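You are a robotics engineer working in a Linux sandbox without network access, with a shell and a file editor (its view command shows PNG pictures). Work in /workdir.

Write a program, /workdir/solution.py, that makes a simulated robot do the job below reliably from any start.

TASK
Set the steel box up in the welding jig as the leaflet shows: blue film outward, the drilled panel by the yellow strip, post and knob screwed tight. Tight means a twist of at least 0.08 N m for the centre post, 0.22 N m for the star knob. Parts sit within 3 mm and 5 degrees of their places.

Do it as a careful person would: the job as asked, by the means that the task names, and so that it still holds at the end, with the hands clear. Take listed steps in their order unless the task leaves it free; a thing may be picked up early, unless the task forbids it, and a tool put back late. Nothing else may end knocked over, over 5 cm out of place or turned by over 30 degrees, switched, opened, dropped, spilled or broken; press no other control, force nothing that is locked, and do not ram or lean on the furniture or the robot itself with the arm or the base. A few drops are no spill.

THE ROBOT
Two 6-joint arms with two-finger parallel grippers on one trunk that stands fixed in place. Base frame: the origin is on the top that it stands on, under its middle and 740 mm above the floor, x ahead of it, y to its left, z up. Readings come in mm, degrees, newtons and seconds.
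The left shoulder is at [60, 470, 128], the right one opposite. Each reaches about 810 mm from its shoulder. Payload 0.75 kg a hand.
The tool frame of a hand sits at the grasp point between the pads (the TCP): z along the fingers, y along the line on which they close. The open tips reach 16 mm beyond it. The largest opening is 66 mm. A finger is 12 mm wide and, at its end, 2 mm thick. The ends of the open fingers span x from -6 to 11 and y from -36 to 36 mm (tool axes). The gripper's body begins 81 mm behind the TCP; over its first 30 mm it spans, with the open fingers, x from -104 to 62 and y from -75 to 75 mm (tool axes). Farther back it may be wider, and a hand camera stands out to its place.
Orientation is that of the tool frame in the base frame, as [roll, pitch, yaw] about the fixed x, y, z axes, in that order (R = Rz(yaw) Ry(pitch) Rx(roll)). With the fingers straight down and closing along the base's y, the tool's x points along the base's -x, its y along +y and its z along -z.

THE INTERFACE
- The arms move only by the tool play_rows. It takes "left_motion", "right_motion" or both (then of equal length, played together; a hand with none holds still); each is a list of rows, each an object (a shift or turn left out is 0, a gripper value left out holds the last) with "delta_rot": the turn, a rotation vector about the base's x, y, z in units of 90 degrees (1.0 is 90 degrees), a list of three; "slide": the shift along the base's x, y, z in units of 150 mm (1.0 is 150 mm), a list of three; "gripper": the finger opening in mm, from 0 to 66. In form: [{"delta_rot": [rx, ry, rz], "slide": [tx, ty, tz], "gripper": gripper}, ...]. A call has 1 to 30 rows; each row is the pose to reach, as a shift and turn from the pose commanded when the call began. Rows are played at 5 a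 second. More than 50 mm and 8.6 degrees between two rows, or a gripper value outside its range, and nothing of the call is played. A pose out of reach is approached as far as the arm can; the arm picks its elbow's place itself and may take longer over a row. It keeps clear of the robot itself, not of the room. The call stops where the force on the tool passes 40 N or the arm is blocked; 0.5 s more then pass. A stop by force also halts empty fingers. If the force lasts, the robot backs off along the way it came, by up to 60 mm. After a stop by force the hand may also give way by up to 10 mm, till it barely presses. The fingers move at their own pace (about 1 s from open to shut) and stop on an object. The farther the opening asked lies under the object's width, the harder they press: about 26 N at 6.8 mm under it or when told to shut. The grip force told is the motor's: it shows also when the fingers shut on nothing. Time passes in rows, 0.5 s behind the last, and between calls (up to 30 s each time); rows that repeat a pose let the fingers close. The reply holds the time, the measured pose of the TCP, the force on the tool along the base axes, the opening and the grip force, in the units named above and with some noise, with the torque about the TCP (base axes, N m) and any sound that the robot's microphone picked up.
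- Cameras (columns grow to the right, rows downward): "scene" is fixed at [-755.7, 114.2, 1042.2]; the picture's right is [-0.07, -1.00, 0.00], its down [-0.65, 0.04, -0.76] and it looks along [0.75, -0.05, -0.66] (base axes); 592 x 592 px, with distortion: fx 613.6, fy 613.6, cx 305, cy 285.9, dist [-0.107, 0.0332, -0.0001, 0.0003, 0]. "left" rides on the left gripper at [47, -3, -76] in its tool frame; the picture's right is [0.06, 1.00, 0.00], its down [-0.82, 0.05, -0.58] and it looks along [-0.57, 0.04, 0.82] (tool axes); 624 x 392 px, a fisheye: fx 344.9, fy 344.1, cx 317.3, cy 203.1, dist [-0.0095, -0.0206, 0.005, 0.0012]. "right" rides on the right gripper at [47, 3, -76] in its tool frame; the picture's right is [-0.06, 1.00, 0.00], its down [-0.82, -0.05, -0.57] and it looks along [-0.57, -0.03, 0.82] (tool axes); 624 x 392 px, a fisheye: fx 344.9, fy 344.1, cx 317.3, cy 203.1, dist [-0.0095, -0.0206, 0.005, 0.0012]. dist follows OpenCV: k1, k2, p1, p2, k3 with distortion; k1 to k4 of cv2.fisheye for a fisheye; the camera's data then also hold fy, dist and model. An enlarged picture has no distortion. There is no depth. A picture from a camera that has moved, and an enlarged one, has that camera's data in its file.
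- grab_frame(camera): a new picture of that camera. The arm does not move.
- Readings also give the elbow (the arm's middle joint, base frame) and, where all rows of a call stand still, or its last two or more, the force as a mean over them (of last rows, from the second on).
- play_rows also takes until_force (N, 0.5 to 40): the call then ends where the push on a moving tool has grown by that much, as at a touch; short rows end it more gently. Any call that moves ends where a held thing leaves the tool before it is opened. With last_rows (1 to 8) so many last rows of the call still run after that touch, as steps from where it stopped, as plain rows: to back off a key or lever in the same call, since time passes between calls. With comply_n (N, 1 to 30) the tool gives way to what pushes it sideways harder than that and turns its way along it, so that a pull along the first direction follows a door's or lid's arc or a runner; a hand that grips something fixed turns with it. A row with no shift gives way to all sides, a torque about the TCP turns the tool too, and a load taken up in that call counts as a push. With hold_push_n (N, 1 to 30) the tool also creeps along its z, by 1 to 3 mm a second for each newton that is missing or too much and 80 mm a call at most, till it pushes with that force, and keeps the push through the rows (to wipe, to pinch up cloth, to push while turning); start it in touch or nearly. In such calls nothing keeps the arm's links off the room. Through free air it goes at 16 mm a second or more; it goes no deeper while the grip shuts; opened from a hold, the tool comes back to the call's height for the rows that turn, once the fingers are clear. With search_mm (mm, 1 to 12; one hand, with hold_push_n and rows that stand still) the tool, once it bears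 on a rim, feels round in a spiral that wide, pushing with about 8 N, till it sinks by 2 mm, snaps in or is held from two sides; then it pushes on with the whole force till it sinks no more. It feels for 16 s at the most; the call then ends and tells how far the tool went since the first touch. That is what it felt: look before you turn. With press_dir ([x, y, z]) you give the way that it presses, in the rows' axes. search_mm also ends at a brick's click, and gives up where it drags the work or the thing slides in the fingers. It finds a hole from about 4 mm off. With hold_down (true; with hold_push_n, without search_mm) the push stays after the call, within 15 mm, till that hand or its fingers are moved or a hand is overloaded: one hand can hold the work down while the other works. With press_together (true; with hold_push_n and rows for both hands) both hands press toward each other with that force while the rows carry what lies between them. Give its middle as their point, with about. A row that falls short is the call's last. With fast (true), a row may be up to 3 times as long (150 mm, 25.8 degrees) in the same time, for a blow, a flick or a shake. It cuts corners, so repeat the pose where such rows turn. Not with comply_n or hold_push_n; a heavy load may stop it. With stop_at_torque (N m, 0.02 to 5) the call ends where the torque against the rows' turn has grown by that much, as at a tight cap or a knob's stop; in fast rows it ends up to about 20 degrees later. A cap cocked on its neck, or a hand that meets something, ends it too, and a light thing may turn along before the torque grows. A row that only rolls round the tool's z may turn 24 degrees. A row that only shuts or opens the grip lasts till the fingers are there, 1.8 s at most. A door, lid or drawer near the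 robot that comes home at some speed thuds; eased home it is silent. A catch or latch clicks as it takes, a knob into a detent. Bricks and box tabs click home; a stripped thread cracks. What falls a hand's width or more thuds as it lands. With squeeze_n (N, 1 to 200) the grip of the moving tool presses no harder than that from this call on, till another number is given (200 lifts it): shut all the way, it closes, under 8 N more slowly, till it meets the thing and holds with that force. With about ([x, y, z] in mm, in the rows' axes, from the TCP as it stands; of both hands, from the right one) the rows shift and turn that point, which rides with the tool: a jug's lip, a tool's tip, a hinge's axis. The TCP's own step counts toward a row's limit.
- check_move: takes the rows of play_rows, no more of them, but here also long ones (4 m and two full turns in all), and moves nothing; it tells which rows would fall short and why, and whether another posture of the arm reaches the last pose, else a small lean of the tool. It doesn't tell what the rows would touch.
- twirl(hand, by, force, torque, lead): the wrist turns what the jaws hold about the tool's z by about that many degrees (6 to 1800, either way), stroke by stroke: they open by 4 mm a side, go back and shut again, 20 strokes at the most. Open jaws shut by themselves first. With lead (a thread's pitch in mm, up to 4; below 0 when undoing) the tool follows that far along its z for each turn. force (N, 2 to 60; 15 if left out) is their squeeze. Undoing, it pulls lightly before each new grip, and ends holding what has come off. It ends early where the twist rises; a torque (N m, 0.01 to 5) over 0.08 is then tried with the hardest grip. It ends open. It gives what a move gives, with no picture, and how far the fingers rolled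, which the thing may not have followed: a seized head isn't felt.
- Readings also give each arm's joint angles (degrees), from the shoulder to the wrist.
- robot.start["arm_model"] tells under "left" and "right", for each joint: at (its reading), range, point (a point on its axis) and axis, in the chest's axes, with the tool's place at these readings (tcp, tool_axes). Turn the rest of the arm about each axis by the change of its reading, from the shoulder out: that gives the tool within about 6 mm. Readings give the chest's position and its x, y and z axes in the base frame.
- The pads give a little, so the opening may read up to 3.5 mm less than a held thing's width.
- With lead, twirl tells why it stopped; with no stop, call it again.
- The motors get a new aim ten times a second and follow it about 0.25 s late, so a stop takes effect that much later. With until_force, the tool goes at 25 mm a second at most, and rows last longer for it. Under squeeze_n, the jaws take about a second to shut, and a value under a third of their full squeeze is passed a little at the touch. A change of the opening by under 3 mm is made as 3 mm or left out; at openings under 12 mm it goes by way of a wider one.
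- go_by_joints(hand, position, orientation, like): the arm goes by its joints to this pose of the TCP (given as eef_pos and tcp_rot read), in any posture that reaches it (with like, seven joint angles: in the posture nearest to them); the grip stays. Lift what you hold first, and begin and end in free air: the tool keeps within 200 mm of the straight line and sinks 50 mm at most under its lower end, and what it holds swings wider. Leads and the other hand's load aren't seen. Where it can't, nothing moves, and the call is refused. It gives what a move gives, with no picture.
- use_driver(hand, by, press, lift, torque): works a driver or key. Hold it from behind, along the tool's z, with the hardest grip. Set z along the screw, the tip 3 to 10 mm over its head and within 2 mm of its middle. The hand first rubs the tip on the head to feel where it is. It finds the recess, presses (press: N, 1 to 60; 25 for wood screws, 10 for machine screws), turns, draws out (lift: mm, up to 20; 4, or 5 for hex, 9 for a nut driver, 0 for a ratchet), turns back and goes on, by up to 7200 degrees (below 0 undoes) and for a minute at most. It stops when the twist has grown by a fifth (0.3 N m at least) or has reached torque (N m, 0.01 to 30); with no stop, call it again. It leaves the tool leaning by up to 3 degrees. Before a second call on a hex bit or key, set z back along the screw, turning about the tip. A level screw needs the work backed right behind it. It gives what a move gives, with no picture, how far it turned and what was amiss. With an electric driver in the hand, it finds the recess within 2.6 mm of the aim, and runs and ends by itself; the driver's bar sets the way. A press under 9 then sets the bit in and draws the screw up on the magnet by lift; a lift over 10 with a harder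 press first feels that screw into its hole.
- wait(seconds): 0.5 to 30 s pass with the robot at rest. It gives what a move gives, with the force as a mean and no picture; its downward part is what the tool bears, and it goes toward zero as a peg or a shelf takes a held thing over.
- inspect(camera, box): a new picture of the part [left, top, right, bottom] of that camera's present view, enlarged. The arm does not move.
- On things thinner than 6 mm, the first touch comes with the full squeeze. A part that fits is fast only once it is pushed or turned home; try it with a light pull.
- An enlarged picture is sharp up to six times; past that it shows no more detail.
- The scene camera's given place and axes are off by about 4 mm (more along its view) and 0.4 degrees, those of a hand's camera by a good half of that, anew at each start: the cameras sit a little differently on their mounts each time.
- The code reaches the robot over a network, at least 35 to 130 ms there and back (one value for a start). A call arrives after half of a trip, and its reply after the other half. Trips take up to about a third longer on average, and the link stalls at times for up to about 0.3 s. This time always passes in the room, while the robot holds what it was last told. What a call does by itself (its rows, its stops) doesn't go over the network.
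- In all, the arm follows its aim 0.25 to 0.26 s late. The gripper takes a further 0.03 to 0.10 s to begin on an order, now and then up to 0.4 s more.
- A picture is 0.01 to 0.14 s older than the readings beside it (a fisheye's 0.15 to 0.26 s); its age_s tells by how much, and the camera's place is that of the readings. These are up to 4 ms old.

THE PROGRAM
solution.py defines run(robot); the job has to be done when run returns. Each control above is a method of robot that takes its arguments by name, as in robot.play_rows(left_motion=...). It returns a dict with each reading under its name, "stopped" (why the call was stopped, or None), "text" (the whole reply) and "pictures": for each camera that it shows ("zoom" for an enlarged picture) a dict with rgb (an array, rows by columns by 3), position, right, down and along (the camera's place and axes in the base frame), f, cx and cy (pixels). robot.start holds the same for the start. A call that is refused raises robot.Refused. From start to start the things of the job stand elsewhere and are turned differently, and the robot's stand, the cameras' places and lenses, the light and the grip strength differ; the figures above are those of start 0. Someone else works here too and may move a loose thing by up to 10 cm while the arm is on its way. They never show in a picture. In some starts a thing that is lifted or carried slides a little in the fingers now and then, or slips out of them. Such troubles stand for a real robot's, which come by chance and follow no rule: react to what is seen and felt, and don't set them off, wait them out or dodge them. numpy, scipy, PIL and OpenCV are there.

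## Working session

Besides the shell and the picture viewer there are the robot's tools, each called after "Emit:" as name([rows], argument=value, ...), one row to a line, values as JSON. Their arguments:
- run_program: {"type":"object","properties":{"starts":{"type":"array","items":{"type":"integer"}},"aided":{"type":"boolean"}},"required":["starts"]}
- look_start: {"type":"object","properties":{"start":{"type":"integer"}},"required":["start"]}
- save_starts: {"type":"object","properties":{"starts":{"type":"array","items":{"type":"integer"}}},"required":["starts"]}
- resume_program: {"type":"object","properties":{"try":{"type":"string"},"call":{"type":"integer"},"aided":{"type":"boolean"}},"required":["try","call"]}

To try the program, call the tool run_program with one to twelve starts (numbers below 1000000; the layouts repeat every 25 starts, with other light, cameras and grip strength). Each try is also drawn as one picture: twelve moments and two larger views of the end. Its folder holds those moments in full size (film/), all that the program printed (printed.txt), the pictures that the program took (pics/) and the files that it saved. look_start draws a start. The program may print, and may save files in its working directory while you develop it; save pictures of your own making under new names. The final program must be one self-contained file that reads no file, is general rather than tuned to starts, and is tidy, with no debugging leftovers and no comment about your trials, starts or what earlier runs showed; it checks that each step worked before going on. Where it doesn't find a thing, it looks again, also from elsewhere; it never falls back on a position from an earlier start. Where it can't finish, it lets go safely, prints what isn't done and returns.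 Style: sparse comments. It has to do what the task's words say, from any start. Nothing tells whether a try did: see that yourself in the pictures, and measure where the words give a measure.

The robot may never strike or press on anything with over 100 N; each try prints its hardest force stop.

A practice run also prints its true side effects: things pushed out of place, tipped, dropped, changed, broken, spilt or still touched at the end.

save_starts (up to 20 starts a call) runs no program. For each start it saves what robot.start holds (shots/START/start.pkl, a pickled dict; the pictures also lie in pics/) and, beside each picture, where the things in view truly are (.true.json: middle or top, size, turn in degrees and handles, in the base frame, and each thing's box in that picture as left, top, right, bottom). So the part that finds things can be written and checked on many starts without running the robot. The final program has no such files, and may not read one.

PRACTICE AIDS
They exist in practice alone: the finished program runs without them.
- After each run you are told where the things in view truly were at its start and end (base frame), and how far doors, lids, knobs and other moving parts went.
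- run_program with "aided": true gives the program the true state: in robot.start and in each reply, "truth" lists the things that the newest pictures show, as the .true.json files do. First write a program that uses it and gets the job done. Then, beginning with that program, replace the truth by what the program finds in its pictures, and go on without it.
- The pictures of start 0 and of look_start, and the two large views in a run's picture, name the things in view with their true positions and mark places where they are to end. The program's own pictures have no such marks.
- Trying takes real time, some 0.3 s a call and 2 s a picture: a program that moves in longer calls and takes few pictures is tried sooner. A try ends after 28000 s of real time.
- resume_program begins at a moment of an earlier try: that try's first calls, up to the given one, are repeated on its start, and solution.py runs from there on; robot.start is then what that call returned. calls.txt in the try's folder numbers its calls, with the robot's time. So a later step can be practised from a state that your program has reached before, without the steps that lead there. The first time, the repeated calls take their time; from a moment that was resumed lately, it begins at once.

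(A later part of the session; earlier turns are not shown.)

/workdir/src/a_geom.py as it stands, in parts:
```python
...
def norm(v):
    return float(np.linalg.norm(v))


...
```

```bash
cd /workdir; cat src/l_hands.py
```

```text
class Handler(Scout):
    """Takes parts and sets them down."""

    PROBES = ((0, 0), (0, 0), (0, 0.9), (0, -0.9), (1.2, 0), (-1.2, 0))

    def __init__(self, robot, side, world=None):
        super().__init__(robot, side, world)
        self.planner = Planner(self.arm, self.world)
        self.width, self.clear, self.misses, self.bound_for = 0.0, 0.0, 0, None

    @property
    def tip(self):
        """The foot of the held part in the tool's frame."""
        return inv(self.G)[:3, 3]

    def approach(self, part, seats):
        """Stand off a part, with a plan to take it for the first of these seats that it can be brought to."""
        arm, planner = self.arm, self.planner
        turns, looks = [0, 70], 0
        for _ in range(24):
            if part.T is None:
                self.seek(part)
            plan = next(filter(None, (planner.choose(part, seat) for seat in seats())), None)
            if plan is None and turns:
                self.look_closely(part, turns.pop(0))
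                continue
            if plan is None:
                self.world.lose(part)
                raise OutOfReach("the %s cannot be taken where it lies" % part.name)
            T = part.T @ plan.G
            say('plan', part, 'cost %.1f width %d opening %d lean %d' % (plan.cost, plan.grip.width, plan.opening, lean(T)), 'BOLD %.1f' % plan.grip.cost if plan.seat.manner is BOLD else '', arm.joints(T))  #dev
            if not self.go(planner.standoff(T), plan.opening, [T]):
                planner.shun(T)
                continue
            if self.review(arm.look(), part) and (gap(part.T @ plan.G, T) < vec(8 + looks, 5 + 2 * looks)).all():
                around = self.world.surroundings(part)
                cost, opening = planner.taking(part, part.T @ plan.G, plan.grip.width, around, plan.seat.manner)
                if cost < math.inf:
                    return plan._replace(opening=opening)
            looks += 1
            if looks > 6:
                break
        raise Trouble("the %s is not where it was seen" % part.name)

    def close_in(self, part, G, opening):
        """Bring the open fingers round a part."""
        arm, T = self.arm, part.T @ G
        arm.fix_aim()
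        arm.line(backed(T, 24), grip=opening)
        arm.settle(backed(T, 22), Z * TIPS, (0.8, 0.8, 1.5, 1, 1, 1))
        free = all(arm.creep(backed(T, back), Z * TIPS, (0.5, 0.5, 0.5, 0.8, 0.8, 1)) for back in (10, 0))
        if free and arm.q[2] < 32 and part.radius < 30:
            # The outstretched arm strays by more than a small part allows.
            fit = polish(arm.look(), part, part.T, self.screens(part), (3, 3, 2, 0.3, 0.3, 3))
            say('between', fit.share, fit.count, deviation(fit.T @ G, T))  #dev
            part.T = fit.T if fit.share > 0.7 else part.T
            T = part.T @ G
        if free:
            arm.settle(T, Z * TIPS, (0.8, 0.8, 0.8, 1.2, 1.2, 1.2), 5)
        say('at grip', arm.miss(T, Z * TIPS))  #dev
        if norm(arm.miss(T, Z * TIPS)[:3]) > (4.5 if free else 2.5):
            raise Trouble("the fingers met something on their way to the %s" % part.name)

    def take(self, part, seats):
        arm = self.arm
        _, self.bound_for, grip, G, opening = self.approach(part, seats)
        self.planner.shun(part.T @ G, 1.5)
        self.close_in(part, G, opening)
        T = part.T @ G
        part.T, G = T @ inv(grip.G), grip.G
        lift = self.planner.lift(part)
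        self.width = arm.grip(0)
        say('gripped', self.width, arm.miss(T, Z * TIPS))  #dev
        if not max(grip.width - 4.5, 0.5) < self.width < grip.width + grip.play:
            arm.grip(opening)
            raise Trouble("the %s was missed" % part.name)
        self.planner.shunned.pop()
        self.held, self.width, part.base = part, max(grip.width, self.width), None
        slid = inv(part.T @ G) @ arm.T
        self.G = G @ pose(slid[:3, 3] * (1, 0, 1), rot(rotvec(slid[:3, :3]) * Y))
        arm.load = part.mass
        T = arm.T
        self.clear = T[2, 3] + lift
        if not arm.line(shifted(T, Z * lift), 7):
            raise Trouble("the %s does not come free" % part.name)
        self.width = max(grip.width, arm.opening)
        say('lifted', arm.miss(shifted(T, Z * lift), Z * TIPS), arm.opening)  #dev

    def destination(self, seats):
        """The first of these seats that the held part can be brought to, and the number of its pose."""
        obstacles = self.world.obstacles(self.held)
        for seat in itertools.chain(seats, self.planner.aslant(self.held, self.G)):
            cost, k = self.planner.placing(self.held, self.G, self.width, seat, obstacles)
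            if cost < math.inf:
                return seat, k
        raise Trouble("the %s cannot be set down as it is held" % self.held.name)

    def sight(self, seat):
        """Measure where the seat is and how the part sits in the fingers."""
        views = [self.arm.look()]
        if seat.base is self.world.rack:
            self.follow_rack(views, 12, (-3, 0, 3))
            return
        if seat.base:
            self.anchor(views[0])
        afar = self.from_afar(self.held) if self.held in self.world.panels else []
        if afar and self.fit_in_hand(views + afar):
            return
        if not self.fit_in_hand(views, FAINT if self.misses else 0.55) and seat.base:
            raise Trouble("the %s does not show in the fingers" % self.held.name)

    def lower(self, at, end):
        """Go down in short strokes to a height, or till the part bears on something; the height that was reached."""
        arm, tip = self.arm, self.tip
        height = -arm.miss(at(0), tip)[2]
        for _ in range(8):
            step = (height - end) / max(1, math.ceil((height - end) / 10))
            free = arm.creep(at(height - step), tip, (0.45, 0.45, 0.8, 0.5, 0.5, 25 / self.held.radius))
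            height = -arm.miss(at(0), tip)[2]
            if not free or height < end + 2:
                break
        return height

    def enter(self, seat, k, gate):
        """Thread the held part through a gate, feeling about for it if it catches."""
        arm, part = self.arm, self.held
        within = (0.4, 0.4, 1.2, 0.8, 0.8, min(0.8, 25 / part.radius))
        for aside in self.PROBES:
            def at(rise):
                return seat.over(k, rise, aside) @ self.G

            if gap(arm.T, at(gate + 3))[0] > 8:
                arm.line(at(gate + 5), 9)
            arm.settle(at(gate + 3), self.tip, within)
            self.sight(seat)
            if (gap(arm.T, at(gate + 3)) > vec(12, 10)).any():
                raise Trouble("the %s has slid in the fingers" % part.name)
            arm.settle(at(gate + 3), self.tip, within)
            say('at gate', gate, aside, arm.miss(at(gate + 3), self.tip))  #dev
            height = self.lower(at, max(gate - 6, -1))
            if height < max(gate - 3, 1.5):
                return at, height
            arm.line(shifted(arm.T, Z * 6))
        raise Trouble("the %s does not go in" % part.name)

    def insert(self, seat, k):
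        """Bring the held part into a seat."""
        arm, part = self.arm, self.held

        def at(rise, aside=0.0):
            return seat.over(k, rise, (0, aside)) @ self.G

        if not self.go(at(seat.hover, seat.bulge), beyond=[at(0)]):
            self.planner.shun(at(0))
            raise Trouble("there is no way to the place of the %s" % part.name)
        self.clear = arm.T[2, 3]
        arm.fix_aim()
        self.sight(seat)
        if seat.bulge:
            arm.settle(at(74, seat.bulge), self.tip, (0.8, 0.8, 2, 1, 1, 1))
            arm.line(at(seat.gates[0] + 5, seat.bulge), 7)
        way, height = at, seat.hover
        for gate in seat.gates:
            way, height = self.enter(seat, k, gate)
        if height > 30 or not seat.gates:
            arm.line(way(9), 9)
            height = 9.0
        if height > 0.5:
            height = self.lower(way, -1 if seat.base else -3)
        if seat.base:
            if part not in (self.world.ring, self.world.washer):
                self.sight(seat)
            say('landed', round(height, 1), deviation(arm.T @ inv(self.G), seat.goal(k)))  #dev
            self.check_landing(seat, k)

    def check_landing(self, seat, k):
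        """Make sure that the held part has gone home. If not, its tilt may tell which way to shift the next try."""
        part, landed = self.held, self.arm.T @ inv(self.G)
        far, turn = gap(landed, seat.goal(k))
        turn = turn if part.period >= 180 else angle(landed[:3, 2], Z)
        home, trim = far < 3.5 and turn < 3.5, 0 * Z
        if seat.base is self.world.rack:
            home = far < 12
        elif part in self.world.panels:
            # An end that lies too far out rides high on a corner foot of the jig, or slips askew past it.
            off, rise = deviation(landed, seat.goal(k)), landed[2, 0] * part.skin[:, 0].max()
            askew = abs(off[0]) > 2 and abs(off[5]) > 1.1
            home = far < 6 and off[2] + abs(rise) < 6 and not askew
            trim = -np.clip(off[0] if askew else rise / 3, -1.1, 1.1) * seat.goal(k)[:3, 0]
        elif part is self.world.cover:
            # The higher lip rides on a panel.
            home = home and turn < 2.3
            trim = -1.3 * unit(landed[:3, 2] * (1, 1, 0))
        seat.trim = 0 * Z if home else 0.6 * seat.trim + trim
        if not home:
            raise Trouble("the %s does not go home" % part.name)

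    def release(self):
        arm, part = self.arm, self.held
        part.T = arm.T @ inv(self.G)
        arm.grip(min(66, self.width + 10))
        self.held, arm.load = None, 0.0
        T = part.T @ self.G
        arm.line(backed(T, 20), 7)
        arm.line(self.planner.standoff(T))

    def recover(self):
        """After a mishap, get the hand clear and find out what became of the part in it."""
        arm, part = self.arm, self.held
        if part and arm.grip(0) < self.width / 3:
            print("The %s has slipped out of the fingers." % part.name)
            part.T = arm.T @ inv(self.G)
            self.world.lose(part)
            self.held, arm.load = None, 0.0
            arm.grip(min(66, self.width + 10))
        say('recover', arm.opening, bool(self.held))  #dev
        with contextlib.suppress(Trouble):
            if not self.held and arm.T[2, 3] < 170:
                arm.line(backed(arm.T, 20), 7)
            arm.line(raised(arm.T, self.clear if self.held else min(arm.T[2, 3] + 30, 200), arm.shoulder), 7)
        arm.fix_aim()
        if self.held:
            self.fit_in_hand([arm.look()])

    def withdraw(self):
        """Put down whatever is still held, and take the hand up and clear."""
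        arm = self.arm
        with contextlib.suppress(Trouble):
            if self.held:
                self.insert(*self.destination(self.planner.stopovers(self.held)))
                self.release()
        with contextlib.suppress(Trouble):
            if self.held:
                for spot in self.world.bare_spots(self.held):
                    if self.go(pose(spot + Z * 160, downward(heading(spot - arm.shoulder)))):
                        break
                arm.line(shifted(arm.T, -Z * self.held.lowest(arm.T @ inv(self.G))), 5, until_force=8)
        arm.grip(66 if arm.T[2, 3] > 160 else max(arm.opening, self.width + 10))
        with contextlib.suppress(Trouble):
            arm.line(raised(arm.T, 260, arm.shoulder))
```

```bash
cd /workdir; for r in runs/075_start* runs/073_start*; do echo "== $r"; grep -n "short" $r/say.txt | grep -i "landed\|TROUBLE" | cut -c1-170; done | head -90
```

```text
== runs/075_start218
== runs/075_start219
== runs/075_start220
== runs/075_start221
404:695 v89 TROUBLE the short panel does not go home
445:758 v99 TROUBLE the short panel does not come free
== runs/075_start222
== runs/075_start223
== runs/075_start224
== runs/075_start225
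== runs/075_start226
== runs/075_start227
== runs/073_start208
== runs/073_start209
== runs/073_start210
== runs/073_start211
== runs/073_start212
337:644 v70 TROUBLE the short panel does not come free
== runs/073_start213
371:695 v82 TROUBLE not in place short panel
== runs/073_start214
== runs/073_start215
== runs/073_start216
388:716 v80 TROUBLE the short panel does not come free
== runs/073_start217
357:622 v76 TROUBLE the short panel does not go home
```

```bash
cd /workdir; cat runs/07[0-9]_start*/say.txt runs/06[5-9]_start*/say.txt 2>/dev/null | grep TROUBLE | sed 's/.*TROUBLE//' | sort | uniq -c | sort -rn | head -30; ls -d runs/07[0-9]_start*/say.txt runs/06[5-9]_start*/say.txt | wc -l; cat src/z_dev.py
```

```text
     19  the arm was stopped on its way
     13  the short panel does not go home
     11  the short panel cannot be set down as it is held
     10  the washer cannot be set down as it is held
      6  the slotted block does not come free
      6  the centre post does not go in
      6  the arm was stopped
      5  the short panel does not come free
      5  the cover does not go home
      4  the star knob does not go home
      3  there is no way to the place of the washer
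      3  the star knob cannot be taken where it lies
      3  the centre post does not go home
      2  the slotted block was missed
      2  the slotted block does not go home
      2  the cover cannot be taken where it lies
      2  not in place slotted block
      2  not in place centre post
      1  the washer was missed
      1  the washer has slid in the fingers
      1  the star knob was missed
      1  the slotted block cannot be taken where it lies
      1  the short panel does not show in the fingers
      1  the fingers met something on their way to the slotted block
      1  the drilled panel does not go home
      1  the drilled panel does not come free
      1  the cover does not go in
      1  the cover does not come free
      1  the centre post does not show in the fingers
      1  the centre post cannot be taken where it lies
54


import pickle, time, traceback, sys
LOG = []
def wrap(a, period=360.0): return (a + period / 2) % period - period / 2
np.set_printoptions(precision=2, suppress=True, linewidth=200)
_look, _note = Arm.look, Arm.note
TAG = ['']; NOW = [0.0]; CELL = [None]; CALLS = [0]; TRUTH = []
_out = open('say.txt', 'w')
def _fmt(a):
    if isinstance(a, Thing): return a.name + ('(lost)' if a.T is None else '(%.0f,%.0f,%.1f t%.0f y%.0f)' % (*a.centre, angle(a.T[:3, 2], Z), heading(a.T[:3, 0])))
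    if isinstance(a, np.ndarray): return '[' + ' '.join('%.1f' % v for v in a.ravel()) + ']'
    if isinstance(a, tuple): return ' '.join(map(_fmt, a))
    if isinstance(a, float): return '%.2f' % a
    return str(a)
def say(*a, loud=False):
    s = '%.0f v%d ' % (NOW[0], sum(e['kind'] == 'view' for e in LOG) - 1) + _fmt(a)
    _out.write(s + '\n'); _out.flush()
    if loud: print(s)
    c = CELL[0]
    if c is not None:
        for e in LOG[::-1]:
            if e['kind'] == 'view':
                if c.held and e.get('tool') is not None and gap(e['tool'], c.arm.T)[0] < 0.5: c.held.T = c.arm.T @ inv(c.G)
                if abs(e['t'] - NOW[0]) < 0.01 or 'after' not in e: e['after'] = [None if t.T is None else t.T.copy() for t in allthings(c.world)]
                break
def allthings(w): return [w.jig, w.leaflet, w.rack, w.board] + w.parts
def keep(v, tag=None, arm=None):
    c = CELL[0]
    LOG.append(dict(kind='view', tag=tag or TAG[0], rgb=cv2.imencode('.png', v.rgb)[1], T=v.T, f=v.f, c=v.c, dist=v.dist, fisheye=v.fisheye, q=getattr(v, 'q', None), tool=getattr(v, 'tool', None),
                    given=getattr(v, 'given', None), opening=arm and arm.opening, t=NOW[0], load=arm and arm.load, G=c and c.G, held=c and c.held and c.world.parts.index(c.held),
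                    before=c and [None if t.T is None else t.T.copy() for t in allthings(c.world)]))
def _look2(self, *a, **k):
    v = _look(self, *a, **k); keep(v, None, self)
    return v
def _note2(self, r):
    _note(self, r); NOW[0] = r['t']
    if True:
        LOG.append(dict(kind='move', side=self.side, tag=TAG[0], t=r['t'], q=self.q, goal=getattr(self, 'goal', None), way=getattr(self, 'way', None), bias=getattr(self, 'bias', None), load=self.load,
                        T=self.T, F=r[self.side+'_force'], M=r[self.side+'_moment'], opening=self.opening, grip=r[self.side+'_grip_force'], stopped=r['stopped'], text=r['text']))
        if r['stopped'] or 'out of reach' in r['text'] or 'sound' in r['text'].lower(): say('REPLY', r['stopped'], ' | '.join(l for l in r['text'].splitlines() if not l.startswith(('left', 'right', 'chest', 't:')))[:400])
_send = Arm.send
def _send2(self, *a, **k):
    r = _send(self, *a, **k)
    if LOG[-1]['kind'] == 'move': LOG[-1]['aim'] = self.aim; LOG[-1]['rows'] = len(a[0])
    return r
Arm.look, Arm.note, Arm.send = _look2, _note2, _send2
_init = Scout.__init__
def _init2(self, *a):
    _init(self, *a); CELL[0] = self
Scout.__init__ = _init2
def dump(**k):
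    c = CELL[0]
    pickle.dump(dict(log=LOG, x=c.arm.model.x, mount=c.arm.model.mount, jig=c.world.jig.T, end=[t.T for t in allthings(c.world)], **k), open('log.pkl', 'wb'))
SEEN = []
def _watch(r):
    c = CELL[0]
    for t in r.get('truth', []):
        p = vec(*t['centre']); key = t['name']
        if c and c.held and norm(p - apply(c.arm.T @ inv(c.G), c.held.middle)) < 30 and key.split()[-1] == c.held.name.split()[-1]:
            if TAG[0] != 'screw': _out.write('   HELD %s %s y%.0f t%.0f\n' % (key, _fmt(p), t['yaw'], t['tilt']))
            continue
        same = [s for s in SEEN if s[0] == key]
        if not any(norm(s[1] - p) < 1.5 and abs(wrap(s[2] - t['yaw'])) < 2 and abs(s[3] - t['tilt']) < 2 for s in same):
            SEEN[:] = [s for s in SEEN if not (s[0] == key and norm(s[1] - p) < 15)] + [(key, p, t['yaw'], t['tilt'])]
            if TAG[0] not in ('calib', ''): _out.write('   TRUTH %s %s y%.0f t%.0f\n' % (key, _fmt(p), t['yaw'], t['tilt']))
    return r
class Spy:
    def __init__(s, robot): s.r = robot
    def __getattr__(s, k):
        a = getattr(s.r, k)
        return (lambda **kw: _watch(a(**kw))) if k in ('grab_frame', 'inspect') else a
_run = run
def run(robot):
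    _watch(robot.start); t0 = time.time(); _run(Spy(robot)); import resource; print('real %.0f s, sim %.0f s, cpu %.0f s, peak %.0f MB' % (time.time() - t0, NOW[0], time.process_time(), resource.getrusage(0).ru_maxrss / 1e3))
def truth(c, part):
    r = c.robot.r.grab_frame(camera='left') if 'truth' in c.robot.start else {}
    return str([(t['centre'], t['yaw'], t['tilt']) for t in r.get('truth', []) if t['name'].split()[-1] == part.name.split()[-1]])
```

```bash
cd /workdir; grep -c "short panel does not go home" runs/069_start*/printed.txt | tr '\n' ' '; echo; for f in $(grep -l "short panel does not go home" runs/0[5-7]*_start*/say.txt); do echo "== $f"; grep -B4 "short panel does not go home" $f | grep "landed\|HELD" | cut -c1-150; done | head -120
```

```text
runs/069_start198/printed.txt:0 runs/069_start199/printed.txt:1 runs/069_start200/printed.txt:0 runs/069_start201/printed.txt:0 runs/069_start202/printed.txt:1 runs/069_start203/printed.txt:1 runs/069_start204/printed.txt:1 runs/069_start205/printed.txt:0 runs/069_start206/printed.txt:1 runs/069_start207/printed.txt:2 
== runs/051_start120/say.txt
   HELD short side panel [370.0 303.0 64.0] y135 t2
628 v83 landed 8.70 [3.1 -0.4 8.4 -1.0 -0.9 0.1]
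== runs/052_start134/say.txt
   HELD short side panel [261.0 198.0 62.0] y-45 t2
651 v81 landed 5.80 [-0.4 0.2 5.8 0.3 2.1 0.4]
   HELD short side panel [261.0 197.0 61.0] y-45 t5
678 v88 landed 4.70 [2.5 -0.1 4.8 -1.2 -4.8 -0.1]
== runs/052_start138/say.txt
   HELD short side panel [333.0 269.0 59.0] y135 t7
618 v83 landed 3.50 [4.4 -0.1 4.3 -0.7 -5.8 -0.2]
== runs/053_start132/say.txt
   HELD short side panel [369.0 304.0 61.0] y135 t5
641 v74 landed 4.70 [2.7 0.4 4.6 -0.7 -4.3 0.1]
== runs/053_start141/say.txt
   HELD short side panel [226.0 232.0 61.0] y-45 t5
754 v90 landed 4.40 [2.1 -0.7 5.2 -1.0 -4.6 0.0]
   HELD short side panel [227.0 231.0 61.0] y-44 t5
792 v97 landed 4.60 [-5.3 -0.9 4.7 -1.2 4.2 0.8]
== runs/053_start145/say.txt
   HELD short side panel [262.0 196.0 65.0] y-45 t1
644 v83 landed 9.30 [-1.9 -0.4 9.6 -0.9 0.2 0.1]
== runs/054_start152/say.txt
   HELD short side panel [369.0 305.0 58.0] y136 t5
647 v74 landed 1.80 [-2.9 -0.5 2.1 -1.3 4.2 1.2]
== runs/063_start151/say.txt
   HELD short side panel [459.0 432.0 45.0] y142 t178
823 v23 landed 7.60 [-0.8 -1.2 8.4 -0.6 -0.9 0.2]
   HELD short side panel [458.0 432.0 45.0] y142 t178
839 v27 landed 8.80 [0.9 -0.2 9.2 -0.1 -1.3 0.3]
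   HELD short side panel [460.0 431.0 45.0] y142 t178
863 v31 landed 7.80 [-3.0 0.0 10.3 -0.4 0.6 0.1]
== runs/065_start159/say.txt
   HELD short side panel [262.0 195.0 56.0] y-43 t1
1000 v103 landed -0.00 [-2.1 3.0 -0.1 1.7 -0.5 1.5]
== runs/065_start165/say.txt
   HELD short side panel [262.0 195.0 65.0] y-45 t2
674 v85 landed 9.10 [-2.4 0.9 8.4 -0.4 0.6 0.5]
== runs/066_start169/say.txt
   HELD short side panel [369.0 305.0 61.0] y135 t1
631 v83 landed 8.30 [0.3 -0.1 5.7 -0.7 0.3 0.4]
== runs/066_start172/say.txt
   HELD short side panel [405.0 340.0 64.0] y135 t1
629 v77 landed 8.50 [0.7 0.2 8.4 -1.0 0.4 0.3]
== runs/066_start173/say.txt
   HELD short side panel [262.0 196.0 64.0] y-44 t1
614 v84 landed 8.10 [-1.6 -0.1 7.8 -0.6 0.1 1.0]
== runs/066_start174/say.txt
   HELD short side panel [298.0 234.0 64.0] y136 t1
751 v93 landed 8.20 [1.0 -0.5 8.0 -0.8 0.3 0.4]
== runs/067_start179/say.txt
   HELD short side panel [370.0 304.0 63.0] y-45 t178
818 v97 landed 8.90 [3.0 -0.2 7.7 -0.9 -2.2 -0.0]
== runs/067_start184/say.txt
   HELD short side panel [370.0 304.0 65.0] y136 t2
756 v93 landed 9.10 [-0.2 0.1 8.9 -1.0 0.8 0.4]
== runs/067_start185/say.txt
   HELD short side panel [367.0 306.0 60.0] y135 t6
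714 v88 landed 3.80 [-4.2 -0.8 3.6 -0.8 6.0 0.3]
== runs/070_start202/say.txt
978 v115 landed 7.30 [-3.7 0.4 8.0 -0.3 0.9 1.8]
   HELD short side panel [261.0 194.0 73.0] y-46 t3
1006 v122 landed 19.10 [-2.0 -0.5 17.9 -2.0 -0.1 0.3]
== runs/073_start217/say.txt
   HELD short side panel [368.0 305.0 58.0] y136 t3
622 v76 landed 1.00 [-2.7 0.3 1.4 0.1 3.0 1.1]
== runs/075_start221/say.txt
   HELD short side panel [262.0 195.0 65.0] y-45 t2
695 v89 landed 9.10 [-2.7 0.3 8.9 -0.4 -0.1 0.1]
```

```bash
cd /workdir; cat > t107.py <<'E'
import glob,re,numpy as np
rows=[]
for f in sorted(glob.glob('runs/0[5-7]*_start*/say.txt')):
    L=open(f).read().splitlines()
    # true jig centre from the post
    post=None
    for l in L:
        m=re.match(r'\s+TRUTH centre post \[(\S+) (\S+) (\S+)\]',l)
        if m and 74<float(m[3])<81: post=np.array([float(m[1]),float(m[2])])
    if post is None: continue
    held=None; gate=None; first=True
    for i,l in enumerate(L):
        m=re.match(r'\s+HELD (.*panel) \[(\S+) (\S+) (\S+)\] y(\S+) t(\S+)',l)
        if m: held=(m[1],np.array([float(m[k]) for k in (2,3,4)]))
        if 'at gate 23' in l: gate=held
        m=re.match(r'\d+ v\d+ landed (\S+) \[(.*)\]',l)
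        if m and held and gate and norm_ok(held,post) if False else (m and held and gate and np.linalg.norm(held[1][:2]-post)<90):
            d=np.array(list(map(float,m[2].split())))
            u=np.array([.7071,-.7071]); v=np.array([.7071,.7071])
            bad=i+1<len(L) and 'TROUBLE' in L[i+1]
            rows.append((held[0],(held[1][:2]-post)@v,(held[1][:2]-post)@u,(gate[1][:2]-post)@u,float(m[1]),bad,d[0],f))
            gate=None
        if 'MOUNTED' in l: held=None
for side in (-1,1):
    R=[r for r in rows if r[0].startswith('short') and r[1]*side>60]
    a=np.array([r[2:7] for r in R],float)
    print(side,len(R),'bad',a[:,3].sum())
    for nm,k in (('all',a[:,3]>=0),('ok',a[:,3]==0),('bad',a[:,3]==1)):
        print('  ',nm,'along at landing %.2f±%.2f'%(a[k,0].mean(),a[k,0].std()),'at gate %.2f±%.2f'%(a[k,1].mean(),a[k,1].std()),'est %.2f±%.2f'%(a[k,4].mean(),a[k,4].std()))
    print('   bad:',np.round(a[a[:,3]==1][:,[1,0,2,4]],1).tolist())
E
python3 t107.py; sed -n 100,138p src/d_parts.py; grep -n "def fit_in_hand" -A48 src/k_eyes.py
```

```text
-1 99 bad 11.0
   all along at landing 0.59±0.75 at gate 0.09±1.11 est -0.38±1.05
   ok along at landing 0.54±0.61 at gate 0.12±0.61 est -0.23±0.67
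   bad along at landing 1.03±1.36 at gate -0.19±2.83 est -1.59±2.18
   bad: [[1.4, -0.7, 5.8, -0.4], [-0.0, -0.0, 4.7, 2.5], [-0.7, 0.7, 4.4, 2.1], [-0.0, 2.1, 4.6, -5.3], [0.7, 1.4, 9.3, -1.9], [-0.0, 2.1, -0.0, -2.1], [-0.0, 2.1, 9.1, -2.4], [0.7, 1.4, 8.1, -1.6], [-8.5, -2.1, 7.3, -3.7], [3.5, 2.1, 19.1, -2.0], [0.7, 2.1, 9.1, -2.7]]
1 100 bad 11.0
   all along at landing 0.32±0.64 at gate -0.13±0.68 est 0.28±1.03
   ok along at landing 0.31±0.55 at gate -0.14±0.66 est 0.25±0.57
   bad along at landing 0.39±1.10 at gate -0.13±0.84 est 0.47±2.66
   bad: [[0.7, 2.1, 8.7, 3.1], [0.0, 0.7, 3.5, 4.4], [0.0, 0.7, 4.7, 2.7], [0.0, 0.0, 1.8, -2.9], [-0.7, 0.0, 8.3, 0.3], [-1.4, 0.7, 8.5, 0.7], [-0.7, 0.0, 8.2, 1.0], [0.0, 1.4, 8.9, 3.0], [1.4, 1.4, 9.1, -0.2], [0.7, -2.1, 3.8, -4.2], [-1.4, -0.7, 1.0, -2.7]]
    s.rod(0, 0, 11.85, 9.9, 29.9)
    s.circle((0, 0, 30.2), 6.1)
    return s


def make_panel(half, drilled=False):
    """The blue film faces +y."""
    s = Shape(2.5)
    s.box((-half, -1, 0), (half, 1, 70))
    s.loop(rectangle(27.5, half - 7.7, (35, 0)), 1, (Z, X, Y))
    for x in (-45, 45) * drilled:
        for side in (-1, 1):
            s.circle((x, side, 35), 10, Y * side)
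    return s


def make_rack():
    s = Shape(3.0)
    s.box((-90, -40, 0), (90, 40, 10))
    for x in RACK_SLOTS:
        for rib in (x - 6.5, x + 6.5):
            s.box((rib - 4.3, -40, 10), (rib + 4.3, 40, 28), foot=False)
    return s


def make_board():
    s = Shape(3.0)
    s.box((-100, -32, 0), (100, 32, 12))
    return s


def make_leaflet():
    """A sheet that leans back on its stand; the print faces -y."""
    s = Shape(8.0)
    face = pose((0, -22, 132), rot(X * 60))
    s.loop(rectangle(210, 150) + (0, face[:3, 1] @ face[:3, 3]), face[:3, 2] @ face[:3, 3], face[:3, :3].T)
    s.slabs += [(face @ pose(-2 * Z), vec(210, 151, 2)), (pose((0, 70, 130)), vec(210, 26, 130))]
    s.boxes.append((vec(-210, -92, 0), vec(210, 96, 4)))
    return s
289:    def fit_in_hand(self, views, least=0.55):
290-        """Measure how the part sits in the fingers; False if it does not show there."""
291-        part, tool = self.held, self.arm.T
292-        others = self.screens(part)
293-
294-        def fitted(reaches, sliding, turning, x=0, z=0, turn=0, roll=0):
295-            T = tool @ pose((x, 0, z + 8), rot(Y * turn + X * roll)) @ pose(Z * -8) @ inv(self.G)
296-            return refine(views, part.shape, T, (sliding, 0.6, sliding, 1.5, turning, 1.5), reaches, others, tool)
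297-
298-        def worth(fit):
299-            """The farther the part would have slid and turned, the better it has to match."""
300-            off = deviation(fit.T @ self.G, tool)
301-            return fit.score - fit.count * (0.012 * norm(off[:3]) + 0.02 * abs(off[4]))
302-
303-        near, far = (5, 4, 3, 2), (16, 11, 7, 4, 3, 2)
304-        rolls = (0, -0.8, 0.8, -1.6, 1.6) if part is self.world.post else (0,)
305-        fit = best(fitted(near, 0.2, 0.25, roll=roll) for roll in rolls)
306-        if len(views) > 1:
307-            slid = fitted(near, 3, 4)
308-            fit = slid if worth(slid) > worth(fit) + 0.03 * slid.count else fit
309-        # A panel shows the hand's camera little more than its edge, too little to tell a slide by.
310-        edge_on = part in self.world.panels and len(views) == 1
311-        x, _, z = -tool[2, :3]
312-        for enough, tries in (
313-                (0.88, itertools.product((near, far), (3,), (0.25, 4))),
314-                (0.88, itertools.product((far,), (3,), (4,), (0, -4, 4), (0, 5), (0, -7, 7, -18, 18))),
315-                (0.6, ((far, 5, 6, fall * x, fall * z, turn) for fall in range(12, 45, 8) for turn in (0, -10, 10)))):
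316-            if fit.share < enough and not edge_on:
317-                slid = max((fitted(*t) for t in tries), key=worth)
318-                fit = slid if worth(slid) > worth(fit) + 0.1 * slid.count and slid.count > 0.9 * fit.count else fit
319-        say('in hand', part.name, round(fit.share, 2), fit.count, deviation(fit.T @ self.G, tool))  #dev
320-        shows = fit.share > min(least, part.shows)
321-        if shows:
322-            self.G = inv(fit.T) @ tool
323-        return shows
```

```bash
cd /workdir; cat src/g_arm.py
```

```text
class Trouble(Exception):
    """A step did not work."""


class OutOfReach(Trouble):
    """A part lies where the arm cannot take it."""


class Arm:
    """One arm, steered in joint space with its droop and friction taken into account."""

    DROOP = vec(0, 0.16, 0.16, 0.75, 0.5, 0)
    BAND = vec(0.27, 0.19, 0.45, 0.08, 0.08, 0)
    SCATTER = vec(0.14, 0.16, 0.2, 0.1, 0.1, 0.1)
    LEEWAY = vec(0.15, 1, 1, 1.5, 1.5, 0.6)

    def __init__(self, robot, side):
        self.robot, self.side, self.mirror = robot, side, 1 if side == "left" else -1
        self.shoulder = vec(*robot.start["arm_model"][side]["point"][0][:2], 0) + vec(*robot.start["chest position"])
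        self.model = Calibration(self.shoulder)
        self.load, self.lens, self.warmth = 0.0, None, None
        self.note(robot.start)
        self.guess_aim()

    def note(self, reply):
        self.reply = reply
        said = {k[len(self.side) + 1:]: v for k, v in reply.items() if k.startswith(self.side + "_")}
        self.read = pose(said["eef_pos"], Rotation.from_euler("xyz", said["tcp_rot"], degrees=True).as_matrix())
        self.angles, self.opening = said["joint angles"], said["opening"]
        self.force = said["force"] + Z * 9.81 * self.load
        self.twist = -float(self.read[:3, 2] @ said["moment"])
        self.q = backward(self.read, self.shoulder, clamp=True)

    def guess_aim(self):
        """Estimate the commanded pose, after a call that moved it by itself."""
        self.bias, self.way, self.goal = np.zeros(6), np.zeros(6), self.q
        self.aim, self.sure = self.command(self.q, 0), False

    def fix_aim(self):
        """In free air, give the robot a commanded pose that is known exactly."""
        if not self.sure:
            self.guess_aim()
            try:
                self.note(self.robot.go_by_joints(
                    hand=self.side, position=self.aim[:3, 3].tolist(), like=self.angles,
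                    orientation=Rotation.from_matrix(self.aim[:3, :3]).as_euler("xyz", degrees=True).tolist()))
                self.sure = not self.reply["stopped"]
            except self.robot.Refused:
                pass

    @property
    def T(self):
        return self.model.tool(self.q, self.load)

    def afield(self, bearing, distance):
        """The point of the table that lies so far from the shoulder; the right arm's bearings are mirrored."""
        return self.shoulder * (1, 1, 0) + rz(bearing * self.mirror) @ X * distance

    def slack(self, q):
        """By how many degrees a posture keeps within the joints' limits."""
        if q is None:
            return -1e3
        q = q * (self.mirror, 1, 1, 1, 1, 1)
        return float(np.minimum(q - LOW, HIGH - q).min())

    def joints(self, T):
        q = self.model.joints(T, self.load)
        if self.slack(q) < -1.5:
            raise Trouble("a pose is out of reach")
        return q

    def command(self, q, way):
        band = self.BAND + vec(0, 0.075, 0, 0, 0, 0) * abs(self.model.torques(q, self.load))
        return forward(q - self.DROOP * self.model.torques(q, 1.4 * self.load) - self.bias + way * band, self.shoulder)

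    def rows(self, aims):
        rows, last = [], 0 * Z
        for T in aims:
            turn = rotvec(T[:3, :3] @ self.aim[:3, :3].T)
            last = min(turn, turn - 360 * unit(turn), key=lambda r: norm(r - last))
            rows.append({"slide": ((T[:3, 3] - self.aim[:3, 3]) / 150).tolist(), "delta_rot": (last / 90).tolist()})
        return rows

    def send(self, aims, grip=None, **options):
        """Play commanded poses; False if the robot stopped them."""
        steps, last = [], self.aim
        for T in aims:
            far, turn = gap(T, last)
            n = max(1, math.ceil(far / 49), math.ceil(turn / 8.5))
            steps += [blend(last, T, (i + 1) / n) for i in range(n)]
            last = T
        for i in range(0, len(steps), 30):
            rows = self.rows(steps[i:i + 30])
            if grip is not None:
                for row in rows:
                    row["gripper"] = float(np.clip(grip, 0, 66))
            try:
                self.note(self.robot.play_rows(**{self.side + "_motion": rows}, **options))
            except self.robot.Refused as refusal:
                say('REFUSED', refusal, loud=True)  #dev
                return False
            self.aim = steps[i + len(rows) - 1]
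            if self.reply["stopped"] or "out of reach" in self.reply["text"]:
                self.guess_aim()
                return False
        return True

    def allows(self, corners):
        """Whether the robot would go through these postures without meeting itself, even if folded a little more."""
        n, corners = 28 // len(corners), [q + (0, 0, 1.2 * (q[2] > 120), 0, 0, 0) for q in corners]
        path = [q for a, b in zip([self.q] + corners, corners) for q in np.linspace(a, b, n + 1)[1:]]
        rows = self.rows([self.command(q, 0) for q in path])
        try:
            text = self.robot.check_move(**{self.side + "_motion": rows})["text"]
            if "fall short" in text: say('CHECK', text[:300], *corners)  #dev
            return "fall short" not in text
        except self.robot.Refused:
            return True

    def follow(self, path, grip=None, learn=0.0, exact=False, rest=1, **options):
        """Go through these readings, one a row; a share of what is missed corrects the later commands."""
        aims, last, start, before = [], self.goal, self.goal, self.q
        for q in path:
            self.way = np.where(np.abs(q - last) > 0.02, np.sign(q - last), self.way)
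            aims.append(self.command(q, self.way))
            last = q
        # The robot passes over very small changes of the command; a slight roll makes it take them up.
        aims += [aims[-1] @ pose(R=rz(1.2))] * exact + aims[-1:] * rest
        self.goal = last
        if not self.send(aims, grip, **options):
            return False
        moved = (np.abs(last - start) > 0.02) | (np.abs(self.q - before) > 0.25) | (np.arange(6) > 2)
        # An almost straight elbow comes to rest anywhere, and its neighbours make up for it.
        miss = self.q - last
        straight = np.clip(1.5 - last[2] / 40, 0, 1)
        miss += miss[2] * straight * vec(0, 0.5, -1, 0, 0.5 * math.cos(math.radians(last[3])), 0)
        self.bias = np.clip(self.bias + learn * moved * miss, -self.LEEWAY, self.LEEWAY)
        return gap(self.read, forward(last, self.shoulder))[0] < 30

    def miss(self, T, point, step=0):
        now = self.model.tool(self.q + step, self.load)
        return np.concatenate([apply(T, point) - apply(now, point), rotvec(T[:3, :3] @ now[:3, :3].T)])

    def nudge(self, T, point, within, rows=1, free=True):
        """A small step toward a pose that stirs as few joints as will do, since each that moves adds scatter."""
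        joints, now = self.model.frames(self.q, np.zeros(6))
        axes = np.array([R @ axis for (_, R), axis in zip(joints, AXES)])
        J = np.hstack([np.radians(np.cross(axes, apply(now, point) - [p for p, _ in joints])), axes]).T
        options = []
        for k in range(56, 64):
            stirred, step = k >> np.arange(6) & 1, np.zeros(6)
            used = J * stirred / vec(*within)[:, None]
            for _ in range(2):
                pull = used.T @ (self.miss(T, point, step) / within) - 0.2 * step
                step += np.linalg.solve(used.T @ used + 0.2 * np.eye(6), pull)
            cost = norm(self.miss(T, point, step) / within) ** 2 + norm(used * self.SCATTER) ** 2
            options.append((cost, k, step, stirred))
        step, stirred = min(options)[2:]
        self.way = np.sign(step)
        self.goal = np.where(stirred, self.q, np.clip(self.goal, self.q - 0.1, self.q + 0.1))
        path = [self.goal + step * (i + 1) / rows for i in range(rows)]
        return self.follow(path, learn=0.5 * free, exact=rows == 1)

    def creep(self, T, point, within):
        """A short stroke toward a pose; False if something holds the point back."""
        start = apply(self.T, point)
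        if not self.nudge(T, point, within, rows=2, free=False):
            raise Trouble("the arm was stopped")
        meant = apply(self.model.tool(self.goal, self.load), point)
        way = unit(meant - start)
        say('creep', (meant - apply(self.T, point)) @ way, -self.force @ way, self.miss(T, point))  #dev
        return (meant - apply(self.T, point)) @ way < 2.8 or -self.force @ way < 6.5

    def settle(self, T, point=0 * Z, within=(0.4, 0.4, 1.2, 0.8, 0.8, 0.6), tries=7):
        """Bring a point of the tool to its place within so many mm and degrees."""
        for k in range(tries):
            miss = np.abs(self.miss(T, point) / within)
            if max(norm(miss[:2]), miss.max()) < 1 + 0.1 * k:
                break
            far, turn = gap(self.T, T)
            if not (self.line(T) if far > 7 or turn > 1.5 else self.nudge(T, point, within)):
                raise Trouble("the arm was stopped")

    def line(self, T, step=12.0, **options):
        start = self.T
        far, turn = gap(start, T)
        n = max(1, math.ceil(far / step), math.ceil(turn / 6))
        self.goal = self.q
        return self.follow([self.joints(blend(start, T, (i + 1) / n)) for i in range(n)], **options)

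    def sweep(self, corners, grip=None, pace=1.0):
        """Go from corner to corner in joint space, easing in and out."""
        path, last = [], self.q
        for q in corners:
            poses = [forward(last + (q - last) * s, self.shoulder) for s in np.linspace(0, 1, 7)]
            rows = 6 * max(max(far / 44, turn / 8) for far, turn in map(gap, poses, poses[1:])) / pace
            if rows > 0.05:
                speed = np.concatenate([[0.4], np.ones(max(0, math.ceil(rows - 0.8))), [0.4]])
                path += [last + (q - last) * s for s in np.cumsum(speed) / speed.sum()]
            last = q
        self.goal, self.bias = self.q, self.bias * 0.7
        if not self.follow(path or [last], grip, rest=2):
            raise Trouble("the arm was stopped on its way")

    def grip(self, opening, squeeze=200):
        self.send([self.aim] * 3, opening, squeeze_n=squeeze)
        return self.opening

    @property
    def rolled(self):
        return backward(self.aim, self.shoulder, clamp=True)[5]

    def roll(self, to, **options):
        """Turn the last joint alone; False if the robot stopped it."""
        turn = to - self.rolled
        n = math.ceil(abs(turn) / 8.4)
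        self.goal = vec(*self.goal[:5], to)
        return self.send([self.aim @ pose(R=rz(turn * min(1, (i + 1) / n))) for i in range(n + 1)], **options)

    def mean_twist(self, count=3):
        """The torque with which the hand turns what it holds clockwise."""
        twists = []
        for _ in range(count):
            self.note(self.robot.wait(seconds=0.5))
            twists.append(self.twist)
        return float(np.mean(twists))

    def look(self, centre=None, radius=0.0):
        """A picture from the hand, enlarged round a ball if one is given."""
        if centre is None:
            view = View(self.robot.grab_frame(camera=self.side)["pictures"][self.side])
        else:
            wide = self.lens
            p = apply(inv(self.T @ self.model.camera(wide.given)), centre)
            half = float(np.clip(wide.f[0] * radius / norm(p), 52, 190))
            c = np.clip(wide.pixels(p), half, vec(wide.w, wide.h) - half - 1)
            box = [int(v) for v in (*(c - half), *(c + half))]
            view = View(self.robot.inspect(camera=self.side, box=box)["pictures"]["zoom"])
        view.given = inv(self.read) @ view.T
        if self.lens:
            view.given[:3, 3] = self.lens.given[:3, 3]
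        view.q, view.tool, view.warmth = self.q, self.T, self.warmth
        view.T = view.tool @ self.model.camera(view.given)
        view.mask_fingers(view.tool, self.opening + 1.2 * (self.load > 0))
        if centre is None:
            self.lens = view
        return view
```

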